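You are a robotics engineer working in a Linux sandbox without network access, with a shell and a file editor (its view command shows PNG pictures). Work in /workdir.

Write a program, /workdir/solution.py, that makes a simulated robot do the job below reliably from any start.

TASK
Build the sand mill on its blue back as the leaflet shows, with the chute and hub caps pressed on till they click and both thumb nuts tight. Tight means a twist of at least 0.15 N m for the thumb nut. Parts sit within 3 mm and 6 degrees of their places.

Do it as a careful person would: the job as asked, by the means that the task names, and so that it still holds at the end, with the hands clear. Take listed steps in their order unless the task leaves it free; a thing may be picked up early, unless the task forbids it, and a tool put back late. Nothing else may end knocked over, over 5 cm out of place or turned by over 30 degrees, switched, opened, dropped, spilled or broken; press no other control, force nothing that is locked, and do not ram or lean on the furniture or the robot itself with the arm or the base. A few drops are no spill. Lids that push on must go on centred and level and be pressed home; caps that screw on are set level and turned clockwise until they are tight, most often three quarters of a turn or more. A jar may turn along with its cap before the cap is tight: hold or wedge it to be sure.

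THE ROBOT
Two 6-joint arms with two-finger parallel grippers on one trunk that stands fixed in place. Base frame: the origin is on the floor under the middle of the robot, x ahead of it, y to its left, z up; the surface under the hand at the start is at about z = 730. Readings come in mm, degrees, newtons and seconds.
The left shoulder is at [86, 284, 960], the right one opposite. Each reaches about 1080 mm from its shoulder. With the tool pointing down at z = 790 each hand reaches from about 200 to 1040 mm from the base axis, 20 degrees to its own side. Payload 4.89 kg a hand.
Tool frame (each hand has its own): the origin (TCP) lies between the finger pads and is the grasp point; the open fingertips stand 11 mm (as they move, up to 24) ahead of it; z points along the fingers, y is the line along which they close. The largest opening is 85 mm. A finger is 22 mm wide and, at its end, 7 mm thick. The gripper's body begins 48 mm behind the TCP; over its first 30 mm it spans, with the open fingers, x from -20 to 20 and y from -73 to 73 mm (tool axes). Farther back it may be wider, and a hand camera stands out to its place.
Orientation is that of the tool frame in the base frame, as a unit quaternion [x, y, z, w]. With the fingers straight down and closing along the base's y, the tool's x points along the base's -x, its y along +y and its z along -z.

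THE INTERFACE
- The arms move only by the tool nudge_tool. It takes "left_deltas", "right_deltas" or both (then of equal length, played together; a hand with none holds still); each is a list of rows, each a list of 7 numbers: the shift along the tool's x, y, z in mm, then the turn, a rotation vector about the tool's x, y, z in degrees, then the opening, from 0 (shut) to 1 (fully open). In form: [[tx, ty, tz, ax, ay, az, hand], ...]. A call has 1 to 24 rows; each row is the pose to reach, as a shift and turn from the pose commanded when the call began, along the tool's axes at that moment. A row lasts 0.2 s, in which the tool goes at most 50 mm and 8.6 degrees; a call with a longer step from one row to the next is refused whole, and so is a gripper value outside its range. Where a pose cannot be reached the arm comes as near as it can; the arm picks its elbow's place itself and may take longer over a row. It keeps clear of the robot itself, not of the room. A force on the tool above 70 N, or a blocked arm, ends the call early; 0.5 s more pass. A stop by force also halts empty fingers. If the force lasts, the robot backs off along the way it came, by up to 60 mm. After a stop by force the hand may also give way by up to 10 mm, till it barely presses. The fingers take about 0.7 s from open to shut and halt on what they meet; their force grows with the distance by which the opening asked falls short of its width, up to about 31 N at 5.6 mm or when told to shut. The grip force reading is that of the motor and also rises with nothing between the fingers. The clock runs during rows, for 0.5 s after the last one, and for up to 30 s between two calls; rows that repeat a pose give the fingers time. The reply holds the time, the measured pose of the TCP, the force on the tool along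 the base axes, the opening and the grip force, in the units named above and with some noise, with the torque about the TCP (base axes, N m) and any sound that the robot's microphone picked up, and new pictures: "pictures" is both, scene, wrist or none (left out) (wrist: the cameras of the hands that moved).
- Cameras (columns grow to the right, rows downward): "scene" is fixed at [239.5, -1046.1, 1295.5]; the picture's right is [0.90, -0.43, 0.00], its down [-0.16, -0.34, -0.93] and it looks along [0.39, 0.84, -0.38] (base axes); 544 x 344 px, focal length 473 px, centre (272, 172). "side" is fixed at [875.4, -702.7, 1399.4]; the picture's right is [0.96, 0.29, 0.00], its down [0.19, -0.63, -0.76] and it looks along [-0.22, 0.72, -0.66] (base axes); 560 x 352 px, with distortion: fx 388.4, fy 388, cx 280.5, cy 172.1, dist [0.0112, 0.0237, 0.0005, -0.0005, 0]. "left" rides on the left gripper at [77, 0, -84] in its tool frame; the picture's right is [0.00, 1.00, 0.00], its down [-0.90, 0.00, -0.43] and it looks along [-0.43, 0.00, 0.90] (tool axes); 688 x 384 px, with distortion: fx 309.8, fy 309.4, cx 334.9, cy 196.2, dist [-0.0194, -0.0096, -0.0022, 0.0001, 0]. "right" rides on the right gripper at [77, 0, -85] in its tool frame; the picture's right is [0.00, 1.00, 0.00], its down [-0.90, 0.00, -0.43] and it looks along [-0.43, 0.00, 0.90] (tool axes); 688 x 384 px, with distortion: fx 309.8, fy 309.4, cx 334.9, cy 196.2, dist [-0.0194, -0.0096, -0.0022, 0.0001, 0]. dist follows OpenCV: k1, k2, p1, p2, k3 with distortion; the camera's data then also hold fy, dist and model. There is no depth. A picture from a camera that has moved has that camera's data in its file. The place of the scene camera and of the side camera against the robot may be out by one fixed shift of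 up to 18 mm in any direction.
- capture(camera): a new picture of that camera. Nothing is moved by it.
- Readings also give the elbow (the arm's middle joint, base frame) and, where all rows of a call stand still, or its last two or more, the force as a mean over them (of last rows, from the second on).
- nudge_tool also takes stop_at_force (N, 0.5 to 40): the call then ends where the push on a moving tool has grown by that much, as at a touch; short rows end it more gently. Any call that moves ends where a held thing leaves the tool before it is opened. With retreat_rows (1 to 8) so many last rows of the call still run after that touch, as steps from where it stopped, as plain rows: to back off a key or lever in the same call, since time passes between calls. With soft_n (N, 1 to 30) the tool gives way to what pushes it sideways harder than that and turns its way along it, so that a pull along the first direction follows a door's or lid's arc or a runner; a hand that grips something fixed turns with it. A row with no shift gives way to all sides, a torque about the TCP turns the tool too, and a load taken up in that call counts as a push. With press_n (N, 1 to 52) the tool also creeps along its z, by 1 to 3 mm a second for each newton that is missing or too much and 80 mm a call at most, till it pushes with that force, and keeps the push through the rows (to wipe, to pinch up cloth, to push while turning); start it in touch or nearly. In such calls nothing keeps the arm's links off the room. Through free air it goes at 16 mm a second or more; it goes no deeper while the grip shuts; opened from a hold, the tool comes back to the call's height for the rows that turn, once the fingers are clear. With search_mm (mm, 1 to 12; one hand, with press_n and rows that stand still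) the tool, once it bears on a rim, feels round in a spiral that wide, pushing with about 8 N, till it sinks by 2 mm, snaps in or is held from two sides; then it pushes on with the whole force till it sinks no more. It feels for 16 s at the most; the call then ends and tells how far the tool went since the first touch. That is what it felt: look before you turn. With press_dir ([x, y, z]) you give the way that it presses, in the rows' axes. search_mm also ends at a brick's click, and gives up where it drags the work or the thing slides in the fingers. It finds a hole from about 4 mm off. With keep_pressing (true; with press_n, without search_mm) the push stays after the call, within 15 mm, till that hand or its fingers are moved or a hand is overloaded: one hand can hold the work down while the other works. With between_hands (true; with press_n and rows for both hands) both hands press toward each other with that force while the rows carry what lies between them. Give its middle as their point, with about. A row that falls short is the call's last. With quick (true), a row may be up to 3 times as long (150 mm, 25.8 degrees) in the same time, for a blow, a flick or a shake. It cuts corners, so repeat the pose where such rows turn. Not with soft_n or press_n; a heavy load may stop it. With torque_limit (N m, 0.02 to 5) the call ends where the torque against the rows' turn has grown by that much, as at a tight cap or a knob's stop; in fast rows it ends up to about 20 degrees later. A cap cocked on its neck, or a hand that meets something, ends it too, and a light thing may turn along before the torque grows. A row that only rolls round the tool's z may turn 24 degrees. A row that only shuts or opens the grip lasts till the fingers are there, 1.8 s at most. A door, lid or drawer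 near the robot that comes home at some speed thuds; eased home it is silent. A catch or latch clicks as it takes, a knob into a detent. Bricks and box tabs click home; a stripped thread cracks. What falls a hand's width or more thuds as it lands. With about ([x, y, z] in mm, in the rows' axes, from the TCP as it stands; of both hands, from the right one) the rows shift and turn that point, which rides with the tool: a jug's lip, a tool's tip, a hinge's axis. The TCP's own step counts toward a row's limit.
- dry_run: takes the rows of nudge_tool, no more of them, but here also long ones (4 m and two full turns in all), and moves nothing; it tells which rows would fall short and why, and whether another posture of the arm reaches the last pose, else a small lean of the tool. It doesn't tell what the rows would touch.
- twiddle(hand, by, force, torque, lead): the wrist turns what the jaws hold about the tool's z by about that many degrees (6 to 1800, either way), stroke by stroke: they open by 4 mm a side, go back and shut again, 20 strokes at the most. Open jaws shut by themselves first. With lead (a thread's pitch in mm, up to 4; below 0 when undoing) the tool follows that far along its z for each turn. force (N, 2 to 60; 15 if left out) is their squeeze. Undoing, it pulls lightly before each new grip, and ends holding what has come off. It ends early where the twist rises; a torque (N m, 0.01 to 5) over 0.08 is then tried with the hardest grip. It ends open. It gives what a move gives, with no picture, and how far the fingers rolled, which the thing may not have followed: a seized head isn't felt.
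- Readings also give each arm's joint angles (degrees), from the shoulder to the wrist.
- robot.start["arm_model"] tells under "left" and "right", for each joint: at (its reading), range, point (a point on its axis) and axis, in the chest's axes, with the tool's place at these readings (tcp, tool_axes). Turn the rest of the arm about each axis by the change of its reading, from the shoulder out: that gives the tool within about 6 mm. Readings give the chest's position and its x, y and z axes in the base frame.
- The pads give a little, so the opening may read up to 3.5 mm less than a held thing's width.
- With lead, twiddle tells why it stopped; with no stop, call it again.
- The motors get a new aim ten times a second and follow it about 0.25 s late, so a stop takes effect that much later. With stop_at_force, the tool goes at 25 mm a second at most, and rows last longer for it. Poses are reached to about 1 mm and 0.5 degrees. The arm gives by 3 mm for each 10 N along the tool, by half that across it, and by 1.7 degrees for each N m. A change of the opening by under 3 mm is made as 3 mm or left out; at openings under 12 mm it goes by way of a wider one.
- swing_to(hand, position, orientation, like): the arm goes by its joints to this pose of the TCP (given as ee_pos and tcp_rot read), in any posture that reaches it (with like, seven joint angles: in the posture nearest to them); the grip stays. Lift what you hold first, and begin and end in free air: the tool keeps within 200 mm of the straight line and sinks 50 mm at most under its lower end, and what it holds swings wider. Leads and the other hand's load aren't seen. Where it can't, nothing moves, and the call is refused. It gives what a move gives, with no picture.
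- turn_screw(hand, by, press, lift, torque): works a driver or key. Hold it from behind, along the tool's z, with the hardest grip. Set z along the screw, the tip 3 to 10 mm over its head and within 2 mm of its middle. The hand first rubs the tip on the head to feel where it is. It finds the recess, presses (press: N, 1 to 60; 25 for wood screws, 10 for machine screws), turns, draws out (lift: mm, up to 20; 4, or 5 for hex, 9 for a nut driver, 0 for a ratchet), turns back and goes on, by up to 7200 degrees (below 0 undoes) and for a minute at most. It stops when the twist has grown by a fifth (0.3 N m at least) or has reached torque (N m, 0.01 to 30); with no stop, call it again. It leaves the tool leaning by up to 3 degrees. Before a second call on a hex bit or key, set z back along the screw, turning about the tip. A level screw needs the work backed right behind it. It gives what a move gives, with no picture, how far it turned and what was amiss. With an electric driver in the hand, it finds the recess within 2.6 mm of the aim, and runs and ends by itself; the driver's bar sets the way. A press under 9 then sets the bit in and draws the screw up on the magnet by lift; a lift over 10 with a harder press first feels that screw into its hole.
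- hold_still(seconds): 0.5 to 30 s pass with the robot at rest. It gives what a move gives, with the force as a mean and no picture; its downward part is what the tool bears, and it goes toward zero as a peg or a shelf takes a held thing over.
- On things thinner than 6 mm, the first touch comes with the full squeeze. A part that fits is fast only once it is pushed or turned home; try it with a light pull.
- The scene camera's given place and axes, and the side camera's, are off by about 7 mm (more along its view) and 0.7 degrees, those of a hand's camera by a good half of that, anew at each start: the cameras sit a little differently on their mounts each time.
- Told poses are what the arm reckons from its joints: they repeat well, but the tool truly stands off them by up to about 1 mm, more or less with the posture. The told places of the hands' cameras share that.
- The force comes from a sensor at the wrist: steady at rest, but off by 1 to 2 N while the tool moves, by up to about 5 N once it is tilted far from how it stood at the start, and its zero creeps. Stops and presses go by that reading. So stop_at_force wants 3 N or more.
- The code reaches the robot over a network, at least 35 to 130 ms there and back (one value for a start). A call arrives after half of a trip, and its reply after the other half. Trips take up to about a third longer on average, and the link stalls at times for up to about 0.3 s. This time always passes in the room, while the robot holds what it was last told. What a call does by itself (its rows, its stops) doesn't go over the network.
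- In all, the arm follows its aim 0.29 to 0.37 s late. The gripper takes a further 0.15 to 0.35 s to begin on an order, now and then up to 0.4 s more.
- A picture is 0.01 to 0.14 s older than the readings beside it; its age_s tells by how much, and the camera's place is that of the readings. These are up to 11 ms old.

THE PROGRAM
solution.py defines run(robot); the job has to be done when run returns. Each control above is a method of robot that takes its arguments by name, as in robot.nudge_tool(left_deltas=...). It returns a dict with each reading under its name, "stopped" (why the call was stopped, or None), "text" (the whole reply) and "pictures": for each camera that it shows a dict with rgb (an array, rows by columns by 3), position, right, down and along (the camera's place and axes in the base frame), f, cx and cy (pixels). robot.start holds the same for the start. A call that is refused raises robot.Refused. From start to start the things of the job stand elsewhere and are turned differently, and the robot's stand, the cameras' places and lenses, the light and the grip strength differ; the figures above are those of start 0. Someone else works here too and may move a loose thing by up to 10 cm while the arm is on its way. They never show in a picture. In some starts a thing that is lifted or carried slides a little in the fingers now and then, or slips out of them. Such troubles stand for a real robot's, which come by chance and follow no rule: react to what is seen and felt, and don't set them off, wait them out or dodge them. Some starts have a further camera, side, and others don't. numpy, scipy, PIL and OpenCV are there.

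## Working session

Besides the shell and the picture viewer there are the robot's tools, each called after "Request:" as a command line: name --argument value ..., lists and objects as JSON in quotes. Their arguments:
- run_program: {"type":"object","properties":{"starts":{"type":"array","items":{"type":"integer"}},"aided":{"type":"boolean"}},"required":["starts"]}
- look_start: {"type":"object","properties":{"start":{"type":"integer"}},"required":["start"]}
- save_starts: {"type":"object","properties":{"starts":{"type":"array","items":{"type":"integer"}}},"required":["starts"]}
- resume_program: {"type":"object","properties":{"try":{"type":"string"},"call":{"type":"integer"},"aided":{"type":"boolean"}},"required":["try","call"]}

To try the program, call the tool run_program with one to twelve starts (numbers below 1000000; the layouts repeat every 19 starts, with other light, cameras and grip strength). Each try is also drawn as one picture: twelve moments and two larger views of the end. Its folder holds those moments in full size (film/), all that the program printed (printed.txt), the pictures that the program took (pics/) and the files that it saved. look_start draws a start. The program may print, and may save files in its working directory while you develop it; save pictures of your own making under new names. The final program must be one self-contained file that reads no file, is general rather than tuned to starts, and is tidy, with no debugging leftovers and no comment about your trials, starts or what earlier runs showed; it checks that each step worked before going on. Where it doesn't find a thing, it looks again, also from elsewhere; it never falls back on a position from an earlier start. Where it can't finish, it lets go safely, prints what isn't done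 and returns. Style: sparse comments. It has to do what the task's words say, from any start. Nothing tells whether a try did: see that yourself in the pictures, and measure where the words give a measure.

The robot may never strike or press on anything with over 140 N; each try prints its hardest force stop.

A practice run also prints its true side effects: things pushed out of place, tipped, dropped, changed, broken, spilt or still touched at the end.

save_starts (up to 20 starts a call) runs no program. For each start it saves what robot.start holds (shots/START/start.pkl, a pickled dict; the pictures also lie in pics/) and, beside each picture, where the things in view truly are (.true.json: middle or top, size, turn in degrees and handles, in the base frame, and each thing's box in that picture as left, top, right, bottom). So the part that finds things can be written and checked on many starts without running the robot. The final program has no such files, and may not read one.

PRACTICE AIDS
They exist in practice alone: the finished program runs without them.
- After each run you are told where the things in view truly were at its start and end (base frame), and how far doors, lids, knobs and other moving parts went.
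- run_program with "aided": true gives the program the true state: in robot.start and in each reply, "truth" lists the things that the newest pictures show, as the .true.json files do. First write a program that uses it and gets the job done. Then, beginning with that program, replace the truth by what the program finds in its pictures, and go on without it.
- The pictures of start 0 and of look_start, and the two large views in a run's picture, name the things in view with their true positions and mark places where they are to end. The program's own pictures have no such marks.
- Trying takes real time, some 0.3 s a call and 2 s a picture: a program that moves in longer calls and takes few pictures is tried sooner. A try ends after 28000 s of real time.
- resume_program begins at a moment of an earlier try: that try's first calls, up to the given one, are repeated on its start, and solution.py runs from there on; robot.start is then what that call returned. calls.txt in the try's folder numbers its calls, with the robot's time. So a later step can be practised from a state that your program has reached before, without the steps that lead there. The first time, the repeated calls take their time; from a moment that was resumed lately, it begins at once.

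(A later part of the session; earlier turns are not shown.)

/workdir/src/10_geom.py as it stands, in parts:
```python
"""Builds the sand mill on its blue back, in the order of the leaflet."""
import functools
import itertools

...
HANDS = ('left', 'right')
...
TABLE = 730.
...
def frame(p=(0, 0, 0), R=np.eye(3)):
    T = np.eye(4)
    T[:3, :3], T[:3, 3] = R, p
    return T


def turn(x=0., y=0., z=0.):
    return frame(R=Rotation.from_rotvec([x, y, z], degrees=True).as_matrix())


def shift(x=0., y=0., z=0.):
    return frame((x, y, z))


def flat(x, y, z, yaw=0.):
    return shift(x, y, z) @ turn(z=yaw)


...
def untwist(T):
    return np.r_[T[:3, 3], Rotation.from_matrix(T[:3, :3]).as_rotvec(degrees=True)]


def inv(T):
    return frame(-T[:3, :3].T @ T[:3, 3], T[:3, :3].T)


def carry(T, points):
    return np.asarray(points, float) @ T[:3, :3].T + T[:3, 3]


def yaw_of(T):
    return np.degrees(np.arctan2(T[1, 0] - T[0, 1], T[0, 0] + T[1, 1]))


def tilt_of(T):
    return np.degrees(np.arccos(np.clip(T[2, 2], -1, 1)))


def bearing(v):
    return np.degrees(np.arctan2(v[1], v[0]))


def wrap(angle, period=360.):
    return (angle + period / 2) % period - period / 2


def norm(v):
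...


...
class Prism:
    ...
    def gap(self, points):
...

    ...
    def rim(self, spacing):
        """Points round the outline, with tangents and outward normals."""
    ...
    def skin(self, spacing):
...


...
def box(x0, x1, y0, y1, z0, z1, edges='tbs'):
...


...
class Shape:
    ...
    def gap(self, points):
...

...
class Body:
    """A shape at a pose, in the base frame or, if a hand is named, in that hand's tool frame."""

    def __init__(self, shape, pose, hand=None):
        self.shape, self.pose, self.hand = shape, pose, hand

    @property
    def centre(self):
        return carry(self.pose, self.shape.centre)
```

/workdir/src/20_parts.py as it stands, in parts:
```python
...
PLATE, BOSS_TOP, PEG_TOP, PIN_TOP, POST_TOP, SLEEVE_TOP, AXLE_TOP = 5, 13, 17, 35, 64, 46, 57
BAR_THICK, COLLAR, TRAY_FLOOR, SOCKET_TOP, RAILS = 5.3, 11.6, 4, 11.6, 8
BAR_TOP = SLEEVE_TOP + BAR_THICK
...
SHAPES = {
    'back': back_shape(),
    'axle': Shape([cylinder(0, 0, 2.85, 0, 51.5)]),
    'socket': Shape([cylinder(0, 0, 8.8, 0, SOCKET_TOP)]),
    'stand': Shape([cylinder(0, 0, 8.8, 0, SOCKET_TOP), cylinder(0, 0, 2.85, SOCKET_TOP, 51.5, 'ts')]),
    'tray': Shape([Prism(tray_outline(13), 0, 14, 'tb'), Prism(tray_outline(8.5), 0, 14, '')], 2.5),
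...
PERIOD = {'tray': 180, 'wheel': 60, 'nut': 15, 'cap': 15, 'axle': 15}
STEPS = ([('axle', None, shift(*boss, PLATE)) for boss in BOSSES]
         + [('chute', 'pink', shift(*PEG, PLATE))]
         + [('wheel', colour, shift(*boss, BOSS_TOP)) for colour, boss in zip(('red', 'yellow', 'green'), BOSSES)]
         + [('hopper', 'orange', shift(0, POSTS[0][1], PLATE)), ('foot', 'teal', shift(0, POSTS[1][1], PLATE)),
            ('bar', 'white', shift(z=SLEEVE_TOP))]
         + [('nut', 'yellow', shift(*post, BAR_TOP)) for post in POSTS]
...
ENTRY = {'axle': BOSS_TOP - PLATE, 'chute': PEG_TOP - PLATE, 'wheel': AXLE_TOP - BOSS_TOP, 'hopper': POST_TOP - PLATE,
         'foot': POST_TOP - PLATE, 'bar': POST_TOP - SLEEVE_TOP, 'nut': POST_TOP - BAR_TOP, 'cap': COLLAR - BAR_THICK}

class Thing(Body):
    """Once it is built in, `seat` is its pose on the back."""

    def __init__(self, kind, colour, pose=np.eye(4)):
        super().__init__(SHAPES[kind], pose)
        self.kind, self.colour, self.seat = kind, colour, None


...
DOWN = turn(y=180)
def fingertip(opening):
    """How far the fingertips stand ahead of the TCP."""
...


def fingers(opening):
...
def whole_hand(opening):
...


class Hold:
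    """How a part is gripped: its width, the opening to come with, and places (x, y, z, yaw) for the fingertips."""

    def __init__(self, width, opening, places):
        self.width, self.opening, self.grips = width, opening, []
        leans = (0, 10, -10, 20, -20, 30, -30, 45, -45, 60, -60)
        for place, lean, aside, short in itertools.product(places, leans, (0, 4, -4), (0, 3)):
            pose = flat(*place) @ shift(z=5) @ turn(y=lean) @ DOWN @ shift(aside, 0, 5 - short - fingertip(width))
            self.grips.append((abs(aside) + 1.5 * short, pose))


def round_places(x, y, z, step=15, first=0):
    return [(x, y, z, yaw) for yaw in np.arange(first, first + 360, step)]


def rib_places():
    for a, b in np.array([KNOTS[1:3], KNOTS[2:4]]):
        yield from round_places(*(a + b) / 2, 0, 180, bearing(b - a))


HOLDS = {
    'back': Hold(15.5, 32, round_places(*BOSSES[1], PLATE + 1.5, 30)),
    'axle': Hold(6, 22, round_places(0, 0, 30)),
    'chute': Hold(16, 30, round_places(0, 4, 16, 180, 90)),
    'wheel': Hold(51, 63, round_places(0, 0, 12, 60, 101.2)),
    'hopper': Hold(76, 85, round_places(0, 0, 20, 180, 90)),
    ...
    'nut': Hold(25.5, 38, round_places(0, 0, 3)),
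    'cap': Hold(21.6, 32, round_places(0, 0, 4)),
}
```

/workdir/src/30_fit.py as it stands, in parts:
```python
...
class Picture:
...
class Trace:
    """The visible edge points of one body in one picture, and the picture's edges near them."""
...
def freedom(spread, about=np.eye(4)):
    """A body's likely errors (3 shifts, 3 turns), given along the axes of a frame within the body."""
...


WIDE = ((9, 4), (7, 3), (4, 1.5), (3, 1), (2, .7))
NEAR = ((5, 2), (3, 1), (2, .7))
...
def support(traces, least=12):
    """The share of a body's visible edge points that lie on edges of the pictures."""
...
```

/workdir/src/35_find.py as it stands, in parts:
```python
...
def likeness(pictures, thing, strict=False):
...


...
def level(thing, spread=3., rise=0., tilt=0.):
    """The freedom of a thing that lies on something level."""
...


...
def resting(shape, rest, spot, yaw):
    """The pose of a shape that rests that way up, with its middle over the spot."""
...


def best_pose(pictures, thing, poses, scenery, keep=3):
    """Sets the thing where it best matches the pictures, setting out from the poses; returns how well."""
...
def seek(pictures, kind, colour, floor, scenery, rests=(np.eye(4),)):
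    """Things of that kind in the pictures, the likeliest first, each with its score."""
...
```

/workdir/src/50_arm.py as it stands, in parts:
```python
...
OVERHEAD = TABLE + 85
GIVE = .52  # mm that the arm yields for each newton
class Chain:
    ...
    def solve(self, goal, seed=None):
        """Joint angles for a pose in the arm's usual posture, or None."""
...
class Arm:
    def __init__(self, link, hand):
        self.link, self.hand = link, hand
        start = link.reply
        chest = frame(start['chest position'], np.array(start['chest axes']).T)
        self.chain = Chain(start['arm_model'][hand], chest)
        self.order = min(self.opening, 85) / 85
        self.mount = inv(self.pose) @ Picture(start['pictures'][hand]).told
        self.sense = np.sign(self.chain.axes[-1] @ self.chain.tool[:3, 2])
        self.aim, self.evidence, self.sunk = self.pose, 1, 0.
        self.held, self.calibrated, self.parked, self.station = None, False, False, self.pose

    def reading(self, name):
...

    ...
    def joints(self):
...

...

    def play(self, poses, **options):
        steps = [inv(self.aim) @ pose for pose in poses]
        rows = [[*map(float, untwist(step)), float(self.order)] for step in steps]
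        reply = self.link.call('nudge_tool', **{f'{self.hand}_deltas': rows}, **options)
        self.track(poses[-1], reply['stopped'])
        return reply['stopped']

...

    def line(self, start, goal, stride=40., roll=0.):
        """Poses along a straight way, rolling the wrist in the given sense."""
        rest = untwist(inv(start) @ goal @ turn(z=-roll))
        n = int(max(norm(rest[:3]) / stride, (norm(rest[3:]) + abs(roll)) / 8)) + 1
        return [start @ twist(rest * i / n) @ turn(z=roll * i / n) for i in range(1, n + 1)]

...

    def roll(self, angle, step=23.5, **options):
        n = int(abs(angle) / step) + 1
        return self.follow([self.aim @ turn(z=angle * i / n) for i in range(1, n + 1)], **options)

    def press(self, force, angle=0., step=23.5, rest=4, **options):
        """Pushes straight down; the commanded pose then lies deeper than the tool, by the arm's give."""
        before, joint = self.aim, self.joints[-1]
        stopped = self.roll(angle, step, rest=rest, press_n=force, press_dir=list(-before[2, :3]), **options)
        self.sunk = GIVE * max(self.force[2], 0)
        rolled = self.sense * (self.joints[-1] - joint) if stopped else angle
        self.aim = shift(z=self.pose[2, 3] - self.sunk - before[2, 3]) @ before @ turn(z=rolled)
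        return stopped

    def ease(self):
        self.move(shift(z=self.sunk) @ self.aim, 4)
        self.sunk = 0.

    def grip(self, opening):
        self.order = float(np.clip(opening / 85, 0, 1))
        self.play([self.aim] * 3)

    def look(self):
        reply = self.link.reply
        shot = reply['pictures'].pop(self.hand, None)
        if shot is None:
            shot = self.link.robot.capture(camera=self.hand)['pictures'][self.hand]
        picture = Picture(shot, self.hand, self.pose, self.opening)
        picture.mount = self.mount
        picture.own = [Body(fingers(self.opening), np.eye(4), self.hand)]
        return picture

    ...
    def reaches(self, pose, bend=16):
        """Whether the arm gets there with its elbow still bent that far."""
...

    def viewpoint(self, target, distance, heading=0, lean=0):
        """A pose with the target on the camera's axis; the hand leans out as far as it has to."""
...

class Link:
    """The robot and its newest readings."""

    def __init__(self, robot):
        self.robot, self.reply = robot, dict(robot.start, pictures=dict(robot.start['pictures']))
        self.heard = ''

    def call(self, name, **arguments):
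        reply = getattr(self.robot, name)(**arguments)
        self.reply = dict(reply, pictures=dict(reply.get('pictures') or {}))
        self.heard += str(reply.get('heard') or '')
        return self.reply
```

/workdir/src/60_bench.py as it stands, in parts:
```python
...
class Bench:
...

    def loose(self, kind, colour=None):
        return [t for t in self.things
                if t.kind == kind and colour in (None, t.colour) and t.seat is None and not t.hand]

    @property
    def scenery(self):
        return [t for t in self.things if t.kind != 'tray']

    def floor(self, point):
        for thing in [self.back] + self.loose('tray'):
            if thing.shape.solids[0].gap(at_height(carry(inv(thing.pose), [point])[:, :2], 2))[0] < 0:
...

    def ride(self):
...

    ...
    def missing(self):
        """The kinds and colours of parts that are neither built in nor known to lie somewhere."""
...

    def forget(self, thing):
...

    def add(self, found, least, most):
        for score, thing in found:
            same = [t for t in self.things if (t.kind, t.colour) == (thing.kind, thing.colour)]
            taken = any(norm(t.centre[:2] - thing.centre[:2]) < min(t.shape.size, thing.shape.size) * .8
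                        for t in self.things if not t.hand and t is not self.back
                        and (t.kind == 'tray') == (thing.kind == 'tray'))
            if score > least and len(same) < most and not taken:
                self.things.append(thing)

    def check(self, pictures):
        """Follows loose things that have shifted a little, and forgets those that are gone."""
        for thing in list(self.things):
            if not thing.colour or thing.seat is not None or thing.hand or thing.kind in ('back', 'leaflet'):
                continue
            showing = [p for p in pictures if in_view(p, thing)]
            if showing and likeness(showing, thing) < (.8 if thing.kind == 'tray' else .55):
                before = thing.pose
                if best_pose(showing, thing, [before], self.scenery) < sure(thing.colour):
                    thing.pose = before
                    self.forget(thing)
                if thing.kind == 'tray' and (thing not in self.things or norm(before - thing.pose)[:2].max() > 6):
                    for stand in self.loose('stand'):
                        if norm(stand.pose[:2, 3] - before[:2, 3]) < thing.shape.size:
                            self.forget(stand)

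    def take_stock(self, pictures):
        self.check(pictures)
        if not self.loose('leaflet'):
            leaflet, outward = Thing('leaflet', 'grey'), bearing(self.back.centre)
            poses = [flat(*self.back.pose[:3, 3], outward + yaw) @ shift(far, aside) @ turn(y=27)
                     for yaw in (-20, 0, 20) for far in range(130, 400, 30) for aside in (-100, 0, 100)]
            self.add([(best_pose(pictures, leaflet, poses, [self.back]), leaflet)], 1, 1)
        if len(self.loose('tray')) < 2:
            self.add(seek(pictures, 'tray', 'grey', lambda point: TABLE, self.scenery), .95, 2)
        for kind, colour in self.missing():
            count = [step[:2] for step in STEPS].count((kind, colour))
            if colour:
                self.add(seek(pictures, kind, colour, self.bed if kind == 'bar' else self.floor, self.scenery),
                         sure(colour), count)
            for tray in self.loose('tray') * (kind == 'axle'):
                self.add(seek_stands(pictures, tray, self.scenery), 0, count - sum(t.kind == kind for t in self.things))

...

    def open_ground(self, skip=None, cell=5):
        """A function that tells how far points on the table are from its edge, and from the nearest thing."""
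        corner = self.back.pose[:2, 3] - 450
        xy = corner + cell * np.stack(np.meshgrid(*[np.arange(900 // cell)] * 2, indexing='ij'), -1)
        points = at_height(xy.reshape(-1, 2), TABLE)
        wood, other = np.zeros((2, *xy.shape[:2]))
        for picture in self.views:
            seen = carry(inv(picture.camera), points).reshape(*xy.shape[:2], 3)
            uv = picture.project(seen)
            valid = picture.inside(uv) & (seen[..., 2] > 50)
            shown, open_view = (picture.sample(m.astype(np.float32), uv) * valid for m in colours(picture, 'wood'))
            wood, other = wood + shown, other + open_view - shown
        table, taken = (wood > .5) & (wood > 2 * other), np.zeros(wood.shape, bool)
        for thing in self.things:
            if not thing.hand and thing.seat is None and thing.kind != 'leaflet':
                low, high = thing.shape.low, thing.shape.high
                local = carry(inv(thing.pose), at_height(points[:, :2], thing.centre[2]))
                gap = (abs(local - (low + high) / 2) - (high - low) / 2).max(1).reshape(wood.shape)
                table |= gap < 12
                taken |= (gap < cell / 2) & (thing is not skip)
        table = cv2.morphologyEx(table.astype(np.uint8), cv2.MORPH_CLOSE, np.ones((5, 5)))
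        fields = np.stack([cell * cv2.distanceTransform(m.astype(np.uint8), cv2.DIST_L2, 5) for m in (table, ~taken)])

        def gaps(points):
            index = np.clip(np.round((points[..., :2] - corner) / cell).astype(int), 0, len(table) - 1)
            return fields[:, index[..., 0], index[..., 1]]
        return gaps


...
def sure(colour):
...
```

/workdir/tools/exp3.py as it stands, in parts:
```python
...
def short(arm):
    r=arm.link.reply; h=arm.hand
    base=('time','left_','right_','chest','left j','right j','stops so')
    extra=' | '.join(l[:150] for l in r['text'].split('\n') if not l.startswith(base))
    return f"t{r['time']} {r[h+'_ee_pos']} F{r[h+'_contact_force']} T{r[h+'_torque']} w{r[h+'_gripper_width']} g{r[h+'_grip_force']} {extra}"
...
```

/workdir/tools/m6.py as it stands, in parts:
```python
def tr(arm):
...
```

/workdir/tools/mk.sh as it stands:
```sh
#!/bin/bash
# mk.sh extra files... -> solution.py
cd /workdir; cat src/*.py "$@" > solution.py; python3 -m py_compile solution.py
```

```bash
cd /workdir; cp -r src old/src_b; python3 - <<'E'
import re
def sub(f,a,b):
    s=open(f).read(); assert s.count(a)==1,(f,a,s.count(a)); open(f,'w').write(s.replace(a,b))
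P='src/20_parts.py'
s=open(P).read()
i=s.index('class Hold:'); j=s.index('def round_places')
s=s[:i]+'''class Hold:
    """How a part is gripped: its width, the opening to come with, and places (x, y, z, yaw) for the fingertips."""

    def __init__(self, width, opening, places):
        self.width, self.opening, self.places = width, opening, places


@functools.lru_cache(None)
def grips(kind):
    """The tool's poses on a part, each with a cost for lying off the best place."""
    hold, found = HOLDS[kind], []
    leans = (0, 10, -10, 20, -20, 30, -30, 45, -45, 60, -60)
    for place, lean, aside, short in itertools.product(hold.places, leans, (0, 4, -4), (0, 2)):
        pose = flat(*place) @ shift(z=5) @ turn(y=lean) @ DOWN @ shift(aside, 0, 5 - short - fingertip(hold.width))
        if whole_hand(hold.opening).gap(carry(inv(pose), SHAPES[kind].skin[::3])).min() > 1:
            found.append((abs(aside) + 2 * short, pose))
    return found


'''+s[j:]
s=s.replace("'cap': Hold(21.6, 32, round_places(0, 0, 4)),","'cap': Hold(21.6, 31, round_places(0, 0, 4.5)),")
s=s.replace('''

class Thing(Body):''','''# How high over its seat a part may stand once it has gone on, before it is pressed or screwed down.
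STANDOFF = {'chute': 4, 'nut': 9, 'cap': 4}


class Thing(Body):''')
open(P,'w').write(s)

A='src/50_arm.py'
sub(A,'''        self.mount = inv(self.pose) @ Picture(start['pictures'][hand]).told
''','''        self.mount = inv(self.pose) @ Picture(start['pictures'][hand]).told
''')
sub(A,'''        self.held, self.calibrated, self.parked, self.station = None, False, False, self.pose
''','''        self.held, self.calibrated, self.station = None, False, self.pose
''')
sub(A,'''    def play(self, poses, **options):''','''    @property
    def twist(self):
        return self.reading('torque')[2]

    @property
    def load(self):
        """Corners of the hand and of what it holds, in the tool frame."""
        held = [carry(self.held.pose, self.held.shape.corners)] if self.held else []
        return np.vstack([whole_hand(30).corners, *held])

    def holds(self, kind):
        return -3.5 < self.opening - HOLDS[kind].width < 2

    def play(self, poses, **options):''')
s=open(A).read()
i=s.index('    def line(self'); j=s.index('    def roll(self')
s=s[:i]+'''    def line(self, start, goal, stride=35.):
        """Poses along a straight way, with the wrist rolling in the sense that its joint allows."""
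        q = self.chain.solve(goal, self.joints)
        roll = 0. if q is None else self.sense * (q[-1] - self.joints[-1])
        rest = untwist(inv(start) @ goal @ turn(z=-roll))
        n = int(max(norm(rest[:3]) / stride, (norm(rest[3:]) + abs(roll)) / 8)) + 1
        return [start @ twist(rest * i / n) @ turn(z=roll * i / n) for i in range(1, n + 1)]

    def follow(self, poses, rest=1, **options):
        """Goes through the poses; returns why it was stopped, or None."""
        while len(poses) + rest > 24:
            batch, poses = poses[:18], poses[18:]
            stopped = self.play(batch, **options)
            if stopped:
                return stopped
        return self.play(poses + poses[-1:] * rest, **options)

    def move(self, goal, stride=35., **options):
        return self.follow(self.line(self.aim, goal, stride), **options)

    def rise(self, height, stride=10.):
        return self.move(shift(z=height) @ self.aim, stride)

'''+s[j:]
s=s.replace('''        self.move(shift(z=self.sunk) @ self.aim, 4)
        self.sunk = 0.

    def grip(self, opening):
        self.order = float(np.clip(opening / 85, 0, 1))
        self.play([self.aim] * 3)
''','''        if self.sunk:
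            self.rise(self.sunk, 4)
        self.sunk = 0.

    def preset(self, opening):
        """Sets the opening that the fingers take on during the next move."""
        self.order = float(np.clip(opening / 85, 0, 1))

    def grip(self, opening):
        self.preset(opening)
        self.play([self.aim] * 3)
''')
i=s.index('        reply = self.link.reply\n        shot'); j=s.index('        picture.mount = self.mount')
s=s[:i]+'''        picture = Picture(self.link.capture(self.hand), self.hand, self.pose, self.opening)
'''+s[j:]
i=s.index('class Link:')
s=s[:i]+'''class Link:
    """The robot, its newest readings and the sounds that it has heard."""

    def __init__(self, robot):
        self.robot, self.reply, self.heard = robot, robot.start, ''

    def call(self, name, **arguments):
        self.reply = getattr(self.robot, name)(**arguments)
        self.heard += str(self.reply.get('heard') or '')
        return self.reply

    def capture(self, camera):
        self.reply = {**self.reply, **self.robot.capture(camera=camera)}
        return self.reply['pictures'][camera]
'''
s=s.replace("        self.order = min(self.opening, 85) / 85\n","        self.order = 1.\n")
open(A,'w').write(s)

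B='src/60_bench.py'
sub(B,'''    def loose(self, kind, colour=None):
        return [t for t in self.things
                if t.kind == kind and colour in (None, t.colour) and t.seat is None and not t.hand]
''','''    def loose(self, kind, colour=None):
        return [t for t in self.things
                if t.kind == kind and colour in (None, t.colour) and t.seat is None and not t.hand]

    def supply(self, kind, colour):
        return self.loose(kind, colour) + self.loose('stand') * (kind == 'axle')

    def built(self, kind):
        return [t for t in self.things if t.kind == kind and t.seat is not None]
''')
sub(B,'''            taken = any(norm(t.centre[:2] - thing.centre[:2]) < min(t.shape.size, thing.shape.size) * .8
                        for t in self.things if not t.hand and t is not self.back
                        and (t.kind == 'tray') == (thing.kind == 'tray'))
''','''            taken = any(norm(t.centre - thing.centre) < .75 * max(t.shape.size, thing.shape.size)
                        for t in self.things if t.colour == thing.colour and not t.hand)
''')
sub(B,'''                    for stand in self.loose('stand'):
''','''                    for stand in self.loose('stand') + self.loose('socket'):
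''')
sub(B,'''    def open_ground(self, skip=None, cell=5):
        """A function that tells how far points on the table are from its edge, and from the nearest thing."""''','''    def open_ground(self, cell=5):
        """A function that tells how far points on the table are from its edge, and from the nearest tray."""''')
sub(B,"taken |= (gap < cell / 2) & (thing is not skip)","taken |= (gap < cell / 2) & (thing.kind == 'tray')")
E
cat > src/70_plan.py <<'E'


# Planning.

def overhead(tool, load):
    """The pose raised so far that the load (points in the tool frame) passes over everything."""
    return shift(z=max(0, OVERHEAD - carry(tool, load)[:, 2].min())) @ tool


def awkwardness(arm, tool):
    heading = wrap(yaw_of(tool @ inv(DOWN)) - arm.facing(tool[:3, 3]))
    return tilt_of(tool @ DOWN) / 6 + abs(heading) / 70


def cheapest(choices, extra, bound=np.inf):
    """The least total of a known cost and a further one, which is worked out only where it can matter."""
    best = bound, None
    for cost, choice in sorted(choices, key=lambda c: c[0]):
        if cost >= best[0]:
            break
        more, result = extra(choice, best[0] - cost)
        if cost + more < best[0]:
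            best = cost + more, result
    return best


def plan_grip(bench, arm, part, goals, bound=45):
    """The cost, and the hand's pose for taking the part, its grip on it and the goal that suits that grip."""
    hold, skins, known = HOLDS[part.kind], bench.skins(part), {}
    skins = skins[np.min([norm(skins - pose[:3, 3]) for pose in [part.pose] + goals[::6]], 0) < 330]

    def tightness(tool, grip, bound):
        key = tuple(np.round(10 * tool[:3] + .01).flat)
        if key not in known:
            room = bench.room(tool, hold.opening, skins)
            known[key] = [25 / min(room, 7) - 25 / 7 if room > .8 else np.inf, None]
        cost, reached = known[key]
        if cost < bound and reached is None:
            load = np.vstack([whole_hand(30).corners, carry(inv(grip), part.shape.corners)])
            reached = known[key][1] = arm.reaches(tool) and arm.reaches(overhead(tool, load))
        return cost if reached else np.inf

    def placing(grip, bound):
        tools = [(goal, goal @ grip) for goal in goals]
        return cheapest([(awkwardness(arm, tool), (goal, tool)) for goal, tool in tools if tool[2, 2] < -.45],
                        lambda choice, left: (tightness(choice[1], grip, left), choice[0]), bound)

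    def taking(choice, bound):
        tool, grip = choice
        cost, goal = placing(grip, bound)
        return np.inf if goal is None else cost + tightness(tool, grip, bound - cost), (tool, grip, goal)

    choices, tip = [], shift(z=fingertip(hold.width))
    for askew in (0, 6, -6)[:1 if part.kind in PERIOD else 3]:
        swing = tip @ turn(x=askew) @ inv(tip)
        for cost, grip in grips(part.kind):
            tool = part.pose @ grip @ swing
            if tool[2, 2] < -.65 and abs(tool[2, 1]) < .2:
                choices.append((cost + abs(askew) + awkwardness(arm, tool), (tool, grip)))
    return cheapest(choices, taking, bound)


def spun(pose, kind, step=15):
    """The pose, and for a round part all its turns."""
    return [pose @ turn(z=yaw) for yaw in range(0, 360, step if kind in PERIOD else 360)]


def spread_out(poses, points):
    """Points of the back at each of the poses (x, y, yaw)."""
    c, s = np.cos(np.radians(poses[:, 2:])), np.sin(np.radians(poses[:, 2:]))
    x, y = np.array(points, float)[:, :2].T
    return np.stack([poses[:, :1] + c * x - s * y, poses[:, 1:2] + s * x + c * y], -1)


def strain(bench, arms, poses):
    """How far beyond easy reach the seats lie, for the arms that get at their parts."""
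    total = np.zeros(len(poses))
    for kind, colour, seat in STEPS:
        seats = spread_out(poses, [carry(seat, HOLDS[kind].places[0][:3])])[:, 0]
        worst = np.zeros(len(poses))
        for part in bench.supply(kind, colour):
            nearest = min(arm.distance(part.centre) for arm in arms)
            able = [arm for arm in arms if arm.distance(part.centre) <= max(nearest, 880)]
            worst = np.maximum(worst, np.min([arm.distance(seats) for arm in able], 0) - 875)
        total += worst * (.15 if kind in ('axle', 'wheel', 'cap') else .5)
        if kind == 'nut':
            total += 3 * np.maximum(np.min([arm.distance(seats) for arm in arms], 0) - 870, 0)
    return total


def plan_site(bench, arms):
    """The poses through which to slide the back so that the arms reach all its seats, and the parts in its way."""
    here = np.r_[bench.back.pose[:2, 3], yaw_of(bench.back.pose)]
    moves = np.array(list(itertools.product(range(-240, 241, 12), range(-180, 181, 12), range(-110, 111, 10))))
    gaps, plate = bench.open_ground(), bench.back.shape.solids[0]
    outline = np.vstack([plate.outline, plate.rim(16)[0]])
    parts = [t for t in bench.things if t.kind in HOLDS and t is not bench.back and t.seat is None
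             and bench.floor(t.centre) == TABLE]
    edge, trays = gaps(spread_out(here[None], outline)).min(-1)[:, 0]

    def sliding(move, bound):
        poses = here + np.linspace(0, 1, 25)[1:, None] * move
        last = gaps(spread_out(poses[-1:], outline)).min(-1)[:, 0]
        cost = 1.5 * max(0, 35 - last[0]) + max(0, 30 - last[1])
        if last.min() < 12 or cost > bound:
            return np.inf, None
        swept = spread_out(poses, outline)
        if (gaps(swept).min((1, 2)) < [min(edge, 10), min(trays, 12)]).any():
            return np.inf, None
        blocking = [t for t in parts if norm(swept - t.centre[:2]).min() < t.shape.size + 10]
        return cost + 30 * len(blocking), ([flat(x, y, TABLE, yaw) for x, y, yaw in poses], blocking)

    staying = strain(bench, arms, here[None])[0] + 3 * max(0, 25 - edge)
    costs = strain(bench, arms, here + moves) + 8 + norm(moves[:, :2]) / 25 + abs(moves[:, 2]) / 12
    return cheapest(zip(costs, moves), sliding, staying)[1] or ([], [])


def free_spots(bench, part, arm):
    """Poses on the trays where the part would stand well clear of all else, the handiest for that arm first."""
    skins, spots = cKDTree(bench.skins(part)[:, :2]), []
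    for tray in bench.loose('tray'):
        for x, y in itertools.product(range(-90, 91, 30), repeat=2):
            spot = carry(tray.pose, [x, y, TRAY_FLOOR])
            room = skins.query(spot[:2])[0] - part.shape.size
            if room > 8:
                spots.append((max(arm.distance(spot) - 800, 0) / 5 - min(room, 35), spot))
    return [resting(part.shape, np.eye(4), spot, 0) for _, spot in sorted(spots, key=lambda s: s[0])]
E
cat > src/80_job.py <<'E'


# The job.

class Trouble(Exception):
    """A step went wrong."""


class Job:
    def __init__(self, robot):
        self.link = Link(robot)
        self.arms = [Arm(self.link, hand) for hand in HANDS]
        self.bench, self.origin, self.busy = None, None, None
        self.todo = list(STEPS)

    @property
    def back(self):
        return self.bench.back

    # Getting about.

    def engage(self, arm):
        """Gives the arm the table to itself."""
        if self.busy is not arm:
            for other in self.arms:
                if other is not arm:
                    self.travel(other, other.station)
            self.busy = arm
        if not arm.calibrated:
            self.calibrate(arm)

    def travel(self, arm, goal):
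        """Goes up and across to the goal, or to the lowest safe height over it."""
        load = arm.load
        start, end = overhead(arm.aim, load), overhead(goal, load)
        if start[2, 3] > arm.aim[2, 3] + 2:
            self.expect(arm, arm.move(start, 25))
        way = [overhead(pose, load) for pose in arm.line(arm.aim, end)]
        if goal is not arm.station and self.leaflet_gap(way, load) < min(20, self.leaflet_gap([start, end], load) - 3):
            self.travel(arm, arm.station)
            way = [overhead(pose, load) for pose in arm.line(arm.aim, end)]
        self.expect(arm, arm.follow(way))

    def leaflet_gap(self, poses, load):
        behind = box(0, 200, -210, 210, 0, 297)
        return min([behind.gap(carry(inv(leaflet.pose) @ pose, load)).min()
                    for leaflet in (self.bench.loose('leaflet') if self.bench else []) for pose in poses] + [np.inf])

    def expect(self, arm, stopped=None):
        if arm.held and arm.opening < HOLDS[arm.held.kind].width - 4:
            part, arm.held = arm.held, None
            self.bench.forget(part)
            self.lost.append(carry(arm.pose @ part.pose, part.shape.centre))
            raise Trouble(f'the {part.kind} slipped out of the hand')
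        if stopped:
            raise Trouble(f'the {arm.hand} arm was stopped: {stopped}')

    def lower(self, arm, goal, stride=5.):
        """A gentle move that has to meet nothing."""
        self.expect(arm, arm.move(goal, stride, rest=2, stop_at_force=5))

    # Looking.

    def view(self, arm, target, distance, heading=0, lean=0):
        pose = arm.viewpoint(target, distance, heading, lean)
        if pose is None:
            return []
        if not arm.held:
            arm.preset(85)
        self.travel(arm, pose)
        return [arm.look()]

    def find_back(self):
        def looks():
            shots = self.link.robot.start['pictures']
            yield [arm.look() for arm in self.arms] + [Picture(shots[name]) for name in shots if name not in HANDS]
            for angle in (0, 25, -25, 50):
                target = carry(turn(z=angle), [750, 0, TABLE])
                arm = self.nearest(target)
                yield self.view(arm, target, 450)
                self.travel(arm, arm.station)
        for pictures in looks():
            found = [f for p in pictures for f in seek([p], 'back', 'blue', lambda point: TABLE, [])]
            score, back = max(found, key=lambda f: f[0], default=(0, None))
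            if score > .85:
                self.bench, self.origin = Bench(back), flat(*back.pose[:3, 3], bearing(back.centre))
                for arm, aside in zip(self.arms, (290, -290)):
                    facing = arm.facing(carry(self.origin, [0, aside, 0]))
                    arm.station = flat(*arm.chain.base[:2], TABLE + 250, facing) @ shift(x=540) @ DOWN
                return
        raise Trouble('the blue back was not found')

    def nearest(self, point):
        return min(self.arms, key=lambda arm: arm.distance(point))

    def fit_back(self, pictures, steps=WIDE, spread=3.):
        traces = refine(pictures, {self.back: level(self.back, spread)}, self.bench.scenery, steps)[self.back]
        self.bench.ride()
        return support(traces, 60)

    def follow_back(self, arm, pictures):
        """Brings the back's pose up to date, and looks for it farther round if it has been moved."""
        back, last = self.back, self.back.pose
        if pictures and self.fit_back(pictures) > .7 and likeness(pictures, back) > .75:
            return
        poses = [shift(x, y) @ last @ turn(z=yaw) for x in range(-120, 121, 30) for y in range(-120, 121, 30)
                 for yaw in (range(-45, 46, 15) if self.bench.built('axle') or arm.calibrated else (0, 180))]
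        for distance, heading in ((280, 0), (380, 0), (320, 60), (320, -60)):
            pictures = self.view(arm, last[:3, 3], distance, heading)
            if pictures and best_pose(pictures, back, [last] + poses, []) > .8:
                self.bench.ride()
                if self.fit_back(pictures) > .55:
                    return
        back.pose = last
        self.bench.ride()
        raise Trouble('the blue back is not to be seen')

    def calibrate(self, arm):
        """Finds how the camera sits on the hand, from several views of the back."""
        for _ in range(3):
            self.follow_back(arm, [])
            target = carry(self.back.pose, [0, 0, PLATE])
            pictures = [arm.look()] + [picture for heading, lean in ((80, 0), (0, 20), (-80, 0))
                                       for picture in self.view(arm, target, 190, heading, lean)]
            traces = refine(pictures, {self.back: level(self.back, 5)}, self.bench.scenery, ((16, 8), (12, 6)) + WIDE,
                            mount=freedom([4, 4, 10, .5, .5, .5]))[self.back]
            self.bench.ride()
            if len(pictures) > 2 and min(support([trace]) for trace in traces) > .6:
                arm.mount, arm.calibrated = pictures[0].mount, True
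                self.bench.views += pictures
                return
        raise Trouble(f'the {arm.hand} camera could not be calibrated')

    def survey(self, places):
        """Takes stock from views of places (ahead, aside, distance) round where the back lay at first."""
        pictures = []
        for ahead, aside, distance in places:
            target = carry(self.origin, [ahead, aside, 0])
            arm = self.nearest(carry(self.origin, [0, np.sign(aside) * 290, 0]))
            self.engage(arm)
            pictures += self.view(arm, target, distance)
        self.bench.views += pictures
        self.bench.take_stock(pictures)

    def search(self, wanted):
        """Looks round, first where things were lost, until what is wanted has turned up."""
        while self.lost and not wanted():
            ahead, aside, _ = carry(inv(self.origin), self.lost.pop())
            self.survey([(ahead, np.clip(aside, -350, 350), distance) for distance in (340, 250)])
        self.lost = []
        sides = (1, -1) if self.busy is self.arms[0] else (-1, 1)
        for places in (((0, 290, 330), (0, 120, 380)), ((-70, 320, 250), (60, 320, 250)),
                       ((120, 330, 380), (-60, 130, 250), (40, 130, 280))):
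            for side in sides:
                if wanted():
                    return
                self.survey([(ahead, side * aside, distance) for ahead, aside, distance in places])

    # Taking a part.

    def choose(self, parts, goals):
        """The best of the parts, the arm for it and its plan; or None."""
        def planning(choice, bound):
            arm, part = choice
            if part.kind == 'stand':
                part = Thing('axle', None, part.pose)
                self.bench.forget(choice[1])
            cost, plan = plan_grip(self.bench, arm, part, goals, bound)
            if part is not choice[1]:
                self.bench.things.append(choice[1])
            return cost, (*choice, plan)
        far = [(arm, part, max(arm.distance(part.centre), arm.distance(goals[0][:3, 3])))
               for arm in self.arms for part in parts]
        return cheapest([(max(distance - 850, 0) / 12 + 2 * (arm is not self.busy), (arm, part))
                         for arm, part, distance in far if distance < 1120], planning, 45)[1]

    def inspect(self, arm, part, tool):
        """Looks closely at a loose part; returns whether it is there."""
        self.engage(arm)
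        arm.preset(85)
        self.travel(arm, shift(z=60) @ tool)
        picture, before = arm.look(), part.centre
        self.bench.take_stock([picture])
        if part in self.bench.things:
            free = level(part, 3, *((1, 2) if part.kind == 'bar' else (0, 0)))
            edges = support(refine([picture], {part: free}, self.bench.scenery, WIDE[1:])[part])
            if edges > .3 if part.kind == 'stand' else likeness([picture], part) + edges / 2 > sure(part.colour) - .1:
                return True
        self.bench.forget(part)
        self.lost.append(before)
        return False

    def take(self, parts, goals):
        """Grips one of the parts so that it can be set at one of the goals; returns the arm and that goal."""
        seen = None
        for _ in range(8):
            self.search(parts)
            choice = self.choose([seen[1]] if seen else parts(), goals())
            if not choice:
                raise Trouble('no part can be taken to its place' if parts() else 'the part was not found')
            arm, part, (tool, grip, goal) = choice
            if seen == (arm, part):
                break
            seen = (arm, part) if self.inspect(arm, part, tool) else None
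        else:
            raise Trouble('the part is not where it was seen')
        kind = 'axle' if part.kind == 'stand' else part.kind
        arm.preset(HOLDS[kind].opening)
        self.travel(arm, tool)
        self.expect(arm, arm.move(shift(z=max(carry(part.pose, part.shape.corners)[:, 2].max(), TABLE + 58) + 25
                                        - carry(tool, arm.load)[:, 2].min()) @ tool, 20))
        self.lower(arm, tool)
        if norm(arm.pose[:3, 3] - tool[:3, 3]) > 1.8:
            raise Trouble(f'the fingers did not get down to the {kind}')
        arm.grip(0)
        if part.kind == 'stand':
            self.bench.forget(part)
            self.bench.things.append(Thing('socket', None, part.pose))
            part = Thing('axle', None, part.pose)
            self.bench.things += [part] * arm.holds(kind)
        if not arm.holds(kind):
            arm.grip(HOLDS[kind].opening)
            raise Trouble(f'the {kind} was not gripped')
        if part is not self.back:
            part.pose, part.hand, arm.held = inv(grip), arm.hand, part
            self.expect(arm, arm.rise(20, 8))
        return arm, grip, goal

    def fit_held(self, arm, picture):
        """Finds how the part lies between the fingers."""
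        part, results = arm.held, []
        pads = shift(z=fingertip(arm.opening) - 8)
        start = part.pose

        def attempt(pose, spread):
            part.pose = pose
            traces = refine([picture], {part: freedom(spread, inv(pose) @ pads)}, [], NEAR)[part]
            results.append((support(traces) + (likeness([picture], part) if part.colour else .8), part.pose))
        for yaw in range(-24, 25, 8) if part.kind == 'wheel' else [0]:
            attempt(start @ turn(z=yaw), [1, .5, .7, .7, 1.5, 3 if part.kind == 'wheel' else 1.5])
        if max(r[0] for r in results) < 1.4:
            for x, z, angle in itertools.product((0, -4, 4), (0, 4, 8), (0, -10, 10)):
                attempt(shift(x, 0, z) @ pads @ turn(y=angle) @ inv(pads) @ start, [2, .5, 2, .7, 5, 2])
        part.pose = max(results, key=lambda r: r[0])[1]

    def let_go(self, arm):
        part, arm.held = arm.held, None
        arm.ease()
        part.pose, part.hand = arm.pose @ part.pose, None
        arm.grip(HOLDS[part.kind].opening)
        self.expect(arm, arm.rise(25))

    def set_down(self, arm, goal):
        tool = goal @ inv(arm.held.pose)
        self.travel(arm, tool)
        arm.move(shift(z=-1) @ tool, 5, stop_at_force=4)
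        self.expect(arm)
        self.let_go(arm)

    def put_aside(self, part, towards):
        spots = free_spots(self.bench, part, towards)[:3]
        if not spots:
            raise Trouble(f'there is no room for the {part.kind}')
        goals = [spot @ turn(z=yaw) for spot in spots for yaw in range(0, 360, 30)]
        arm, _, goal = self.take(lambda: [part] * (part in self.bench.things), lambda: goals)
        self.set_down(arm, goal)

    def place_back(self):
        """Slides the back to where the arms reach all its seats."""
        for _ in range(4):
            way, blocking = plan_site(self.bench, self.arms)
            for part in blocking:
                self.put_aside(part, self.nearest(part.centre))
            if not way:
                return
            arm, grip, _ = self.take(lambda: [self.back], lambda: way[-1:])
            self.back.pose = way[-1]
            arm.follow([pose @ grip for pose in way], stop_at_force=12)
            self.back.pose = flat(*(arm.pose @ inv(grip))[:2, 3], TABLE, yaw_of(arm.pose @ inv(grip)))
            arm.grip(HOLDS['back'].opening)
            self.follow_back(arm, self.view(arm, self.back.pose[:3, 3], 260))
            if norm(untwist(inv(way[-1]) @ self.back.pose)) < 12:
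                return

    # Building a part in.

    def target(self, kind, seat):
        """Where the seat is; the caps go by the bar, which has some play."""
        if kind == 'cap':
            return self.bench.built('bar')[0].pose @ shift(z=-SLEEVE_TOP) @ seat
        return self.back.pose @ seat

    def line_up(self, arm):
        """Fits the mill and the held part to one picture."""
        part, picture = arm.held, arm.look()
        pads = inv(part.pose) @ shift(z=fingertip(arm.opening) - 8)
        free = {self.back: freedom([2, 2, 0, 0, 0, 1]), part: freedom([1, .5, .5, .5, 1.5, 1.5], pads)}
        bars = self.bench.built('bar') * (part.kind == 'cap')
        free.update({bar: freedom([1.5, 1.5, 0, 0, 0, .7]) for bar in bars})
        traces = refine([picture], free, self.bench.scenery)
        for bar in bars:
            bar.seat = inv(self.back.pose) @ bar.pose
        self.bench.ride()
        if support(traces[part]) < .55:
            self.fit_held(arm, picture)
        return support(traces[self.back], 40) > .55

    def insert(self, arm, grip, seat):
        """Lowers the held part onto its seat; returns the seat as the part is turned on it."""
        part = arm.held

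        def turned():
            return seat @ turn(z=yaw_of(grip @ part.pose) * (part.kind in PERIOD))

        def over(height):
            return shift(z=height) @ self.target(part.kind, turned()) @ inv(part.pose)

        def standoff():
            return (arm.pose @ part.pose)[2, 3] - self.target(part.kind, seat)[2, 3]

        height, found = ENTRY[part.kind] + 5, False
        for attempt in range(6):
            if not found:
                self.travel(arm, over(height))
                picture = arm.look()
                self.fit_held(arm, picture)
                self.follow_back(arm, [picture])
                self.travel(arm, over(height))
            self.lower(arm, over(height))
            found = self.line_up(arm)
            if found and norm(arm.pose[:3, 3] - over(height)[:3, 3]) > 1:
                self.lower(arm, over(height))
                found = self.line_up(arm)
            if not found:
                height = ENTRY[part.kind] + 5
                continue
            self.link.heard = ''
            self.expect(arm, arm.move(over(height - 2)))
            arm.move(over(-3), 4, stop_at_force=5)
            self.expect(arm)
            if standoff() > STANDOFF.get(part.kind, 2.5) and attempt >= 1:
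                arm.feel()
                arm.move(shift(z=-3 - standoff()) @ arm.aim, 4, stop_at_force=5)
                self.expect(arm)
            if standoff() < STANDOFF.get(part.kind, 2.5):
                return turned()
            height = standoff() + 5
            self.expect(arm, arm.rise(5, 4))
        raise Trouble(f'the {part.kind} did not go onto its seat')

    def clicked(self, arm, forces):
        for force in forces:
            if 'snap' not in self.link.heard and 'click' not in self.link.heard:
                arm.press(force, rest=5)
        arm.ease()
        return 'snap' in self.link.heard or 'click' in self.link.heard

    def push_home(self, arm, part, tool):
        """Presses on top of the part with the shut fingers."""
        top = carry(part.pose, [0, 0, part.shape.high[2]])
        tool = frame(top - fingertip(0) * tool[:3, 2], tool[:3, :3])
        self.travel(arm, tool)
        arm.grip(0)
        self.lower(arm, shift(z=12) @ tool)
        arm.move(shift(z=-3) @ tool, 3, stop_at_force=5)
        done = self.clicked(arm, (20, 32, 45))
        arm.rise(15)
        return done

    def confirm(self, arm, part):
        """Whether the part is seen on its seat."""
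        arm.preset(85)
        self.travel(arm, shift(z=25) @ arm.aim)
        picture = arm.look()
        self.follow_back(arm, [picture])
        seated = part.pose
        edges = support(refine([picture], {part: freedom([1, 1, 1, 1, 1, 2])}, self.bench.scenery)[part])
        shown = likeness([picture], part) > .5 if part.colour else edges > .35
        error, part.pose = norm(part.pose[:3, 3] - seated[:3, 3]), seated
        return shown and (error < 3 or part.kind in ('bar', 'nut'))

    def build_in(self, kind, colour, seat):
        arm, grip, goal = self.take(lambda: self.bench.supply(kind, colour),
                                    lambda: spun(self.target(kind, seat), kind))
        part = arm.held
        seat = self.insert(arm, grip, seat @ inv(self.target(kind, seat)) @ goal)
        home = kind not in ('chute', 'cap') or self.clicked(arm, (14, 22))
        tool = arm.aim
        self.let_go(arm)
        part.seat = inv(self.back.pose) @ self.target(kind, seat)
        if kind == 'nut':
            part.seat = shift(z=part.pose[2, 3] - TABLE - BAR_TOP) @ part.seat
        self.bench.ride()
        if not self.confirm(arm, part):
            self.bench.forget(part)
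            self.lost.append(part.centre)
            raise Trouble(f'the {kind} is not on its seat')
        if not home and not self.push_home(arm, part, tool):
            self.doubts.append(f'the {kind} was pressed on, but no click was heard')

    # The thumb nuts.

    def over_nut(self, arm, nut, joint):
        """The upright pose for turning the nut, with the wrist's last joint at that angle."""
        tool = flat(*nut.pose[:2, 3], TABLE + NUT_GRIP + fingertip(26), arm.facing(nut.centre)) @ DOWN
        q = arm.chain.solve(tool)
        return None if q is None else tool @ turn(z=arm.sense * (joint - q[-1]))

    def find_nut(self, arm, nut):
        arm.preset(HOLDS['nut'].opening)
        self.travel(arm, self.over_nut(arm, nut, -ROLL))
        self.follow_back(arm, [arm.look()])
        self.lower(arm, shift(z=18) @ self.over_nut(arm, nut, -ROLL))
        refine([arm.look()], {self.back: level(self.back, 1), nut: freedom([1, 1, 1, 0, 0, 0])}, self.bench.scenery)
        nut.seat = inv(self.back.pose) @ nut.pose
        self.bench.ride()

    def nip_up(self, arm, nut, zero):
        """Turns on in small steps until the nut is tight or the mill turns with it; returns the greatest twist."""
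        yaw, twists = yaw_of(self.back.pose), [0]
        while arm.joints[-1] < ROLL + 3 and len(twists) < 14:
            arm.press(11, 5, 2.6, rest=2)
            twists.append(arm.twist - zero)
            axis = freedom([.7, .7, 0, 0, 0, 6], nut.seat)
            refine([arm.look()], {self.back: axis}, self.bench.scenery, ((22, 10), (14, 6)) + WIDE)
            self.bench.ride()
            if twists[-1] > TIGHT + .1 or abs(wrap(yaw_of(self.back.pose) - yaw)) > 9:
                break
            if len(twists) > 4 and max(twists) < .06:
                break
        return max(twists)

    def tighten(self, nut):
        able = [arm for arm in self.arms if arm.distance(nut.centre) < 905]
        if not able:
            raise Trouble('the nut is out of reach')
        arm = self.busy if self.busy in able else able[0]
        self.engage(arm)
        self.find_nut(arm, nut)
        free_run = 360 * (nut.seat[2, 3] - BAR_TOP - 1.6)
        for _ in range(14):
            self.lower(arm, self.over_nut(arm, nut, -ROLL), 4)
            zero = arm.twist
            arm.grip(0)
            if not arm.holds('nut'):
                arm.grip(HOLDS['nut'].opening)
                raise Trouble('the nut was not gripped')
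            snug = arm.press(8, 2 * ROLL, 23.5 if free_run > 250 else 8, rest=1, torque_limit=.09)
            free_run -= arm.joints[-1] + ROLL
            twist_reached = self.nip_up(arm, nut, zero) if snug else 0
            arm.ease()
            arm.grip(HOLDS['nut'].opening)
            if twist_reached > TIGHT + .04:
                nut.seat = shift(z=BAR_TOP - nut.seat[2, 3]) @ nut.seat
                self.bench.ride()
                self.expect(arm, arm.rise(25))
                return
            self.expect(arm, arm.roll(-ROLL - arm.joints[-1]))
            if snug:
                self.find_nut(arm, nut)
        raise Trouble('the nut did not get tight')

    # The whole.

    def recover(self):
        """Puts down what is still held and takes the hand up."""
        for arm in self.arms:
            arm.ease()
            if arm.held:
                spots = free_spots(self.bench, arm.held, arm)
                yaw = yaw_of(arm.pose @ arm.held.pose)
                if spots:
                    self.set_down(arm, spots[0] @ turn(z=yaw))
            self.travel(arm, arm.aim)

    def persist(self, step, *arguments):
        for tries_left in range(4, -1, -1):
            try:
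                return step(*arguments)
            except (Trouble, self.link.robot.Refused) as trouble:
                if not tries_left:
                    raise
                print(f'Trying again: {trouble}.')
            with contextlib.suppress(Trouble):
                self.recover()

    def prepare(self):
        self.persist(self.find_back)
        self.persist(self.survey, [(0, -290, 330), (0, -120, 380), (0, 120, 380), (0, 290, 330)])
        self.persist(self.search, lambda: not self.bench.missing())
        self.persist(self.place_back)

    def build(self):
        while self.todo:
            kind, colour, seat = self.todo[0]
            self.persist(self.build_in, kind, colour, seat)
            if kind == 'nut':
                self.persist(self.tighten, min(self.bench.built('nut'), key=lambda t: norm(t.seat[:3, 3] - seat[:3, 3])))
            self.todo.pop(0)

    def withdraw(self):
        self.recover()
        for arm in self.arms:
            arm.preset(85)
            self.travel(arm, arm.station)


def run(robot):
    job = Job(robot)
    try:
        job.prepare()
        job.build()
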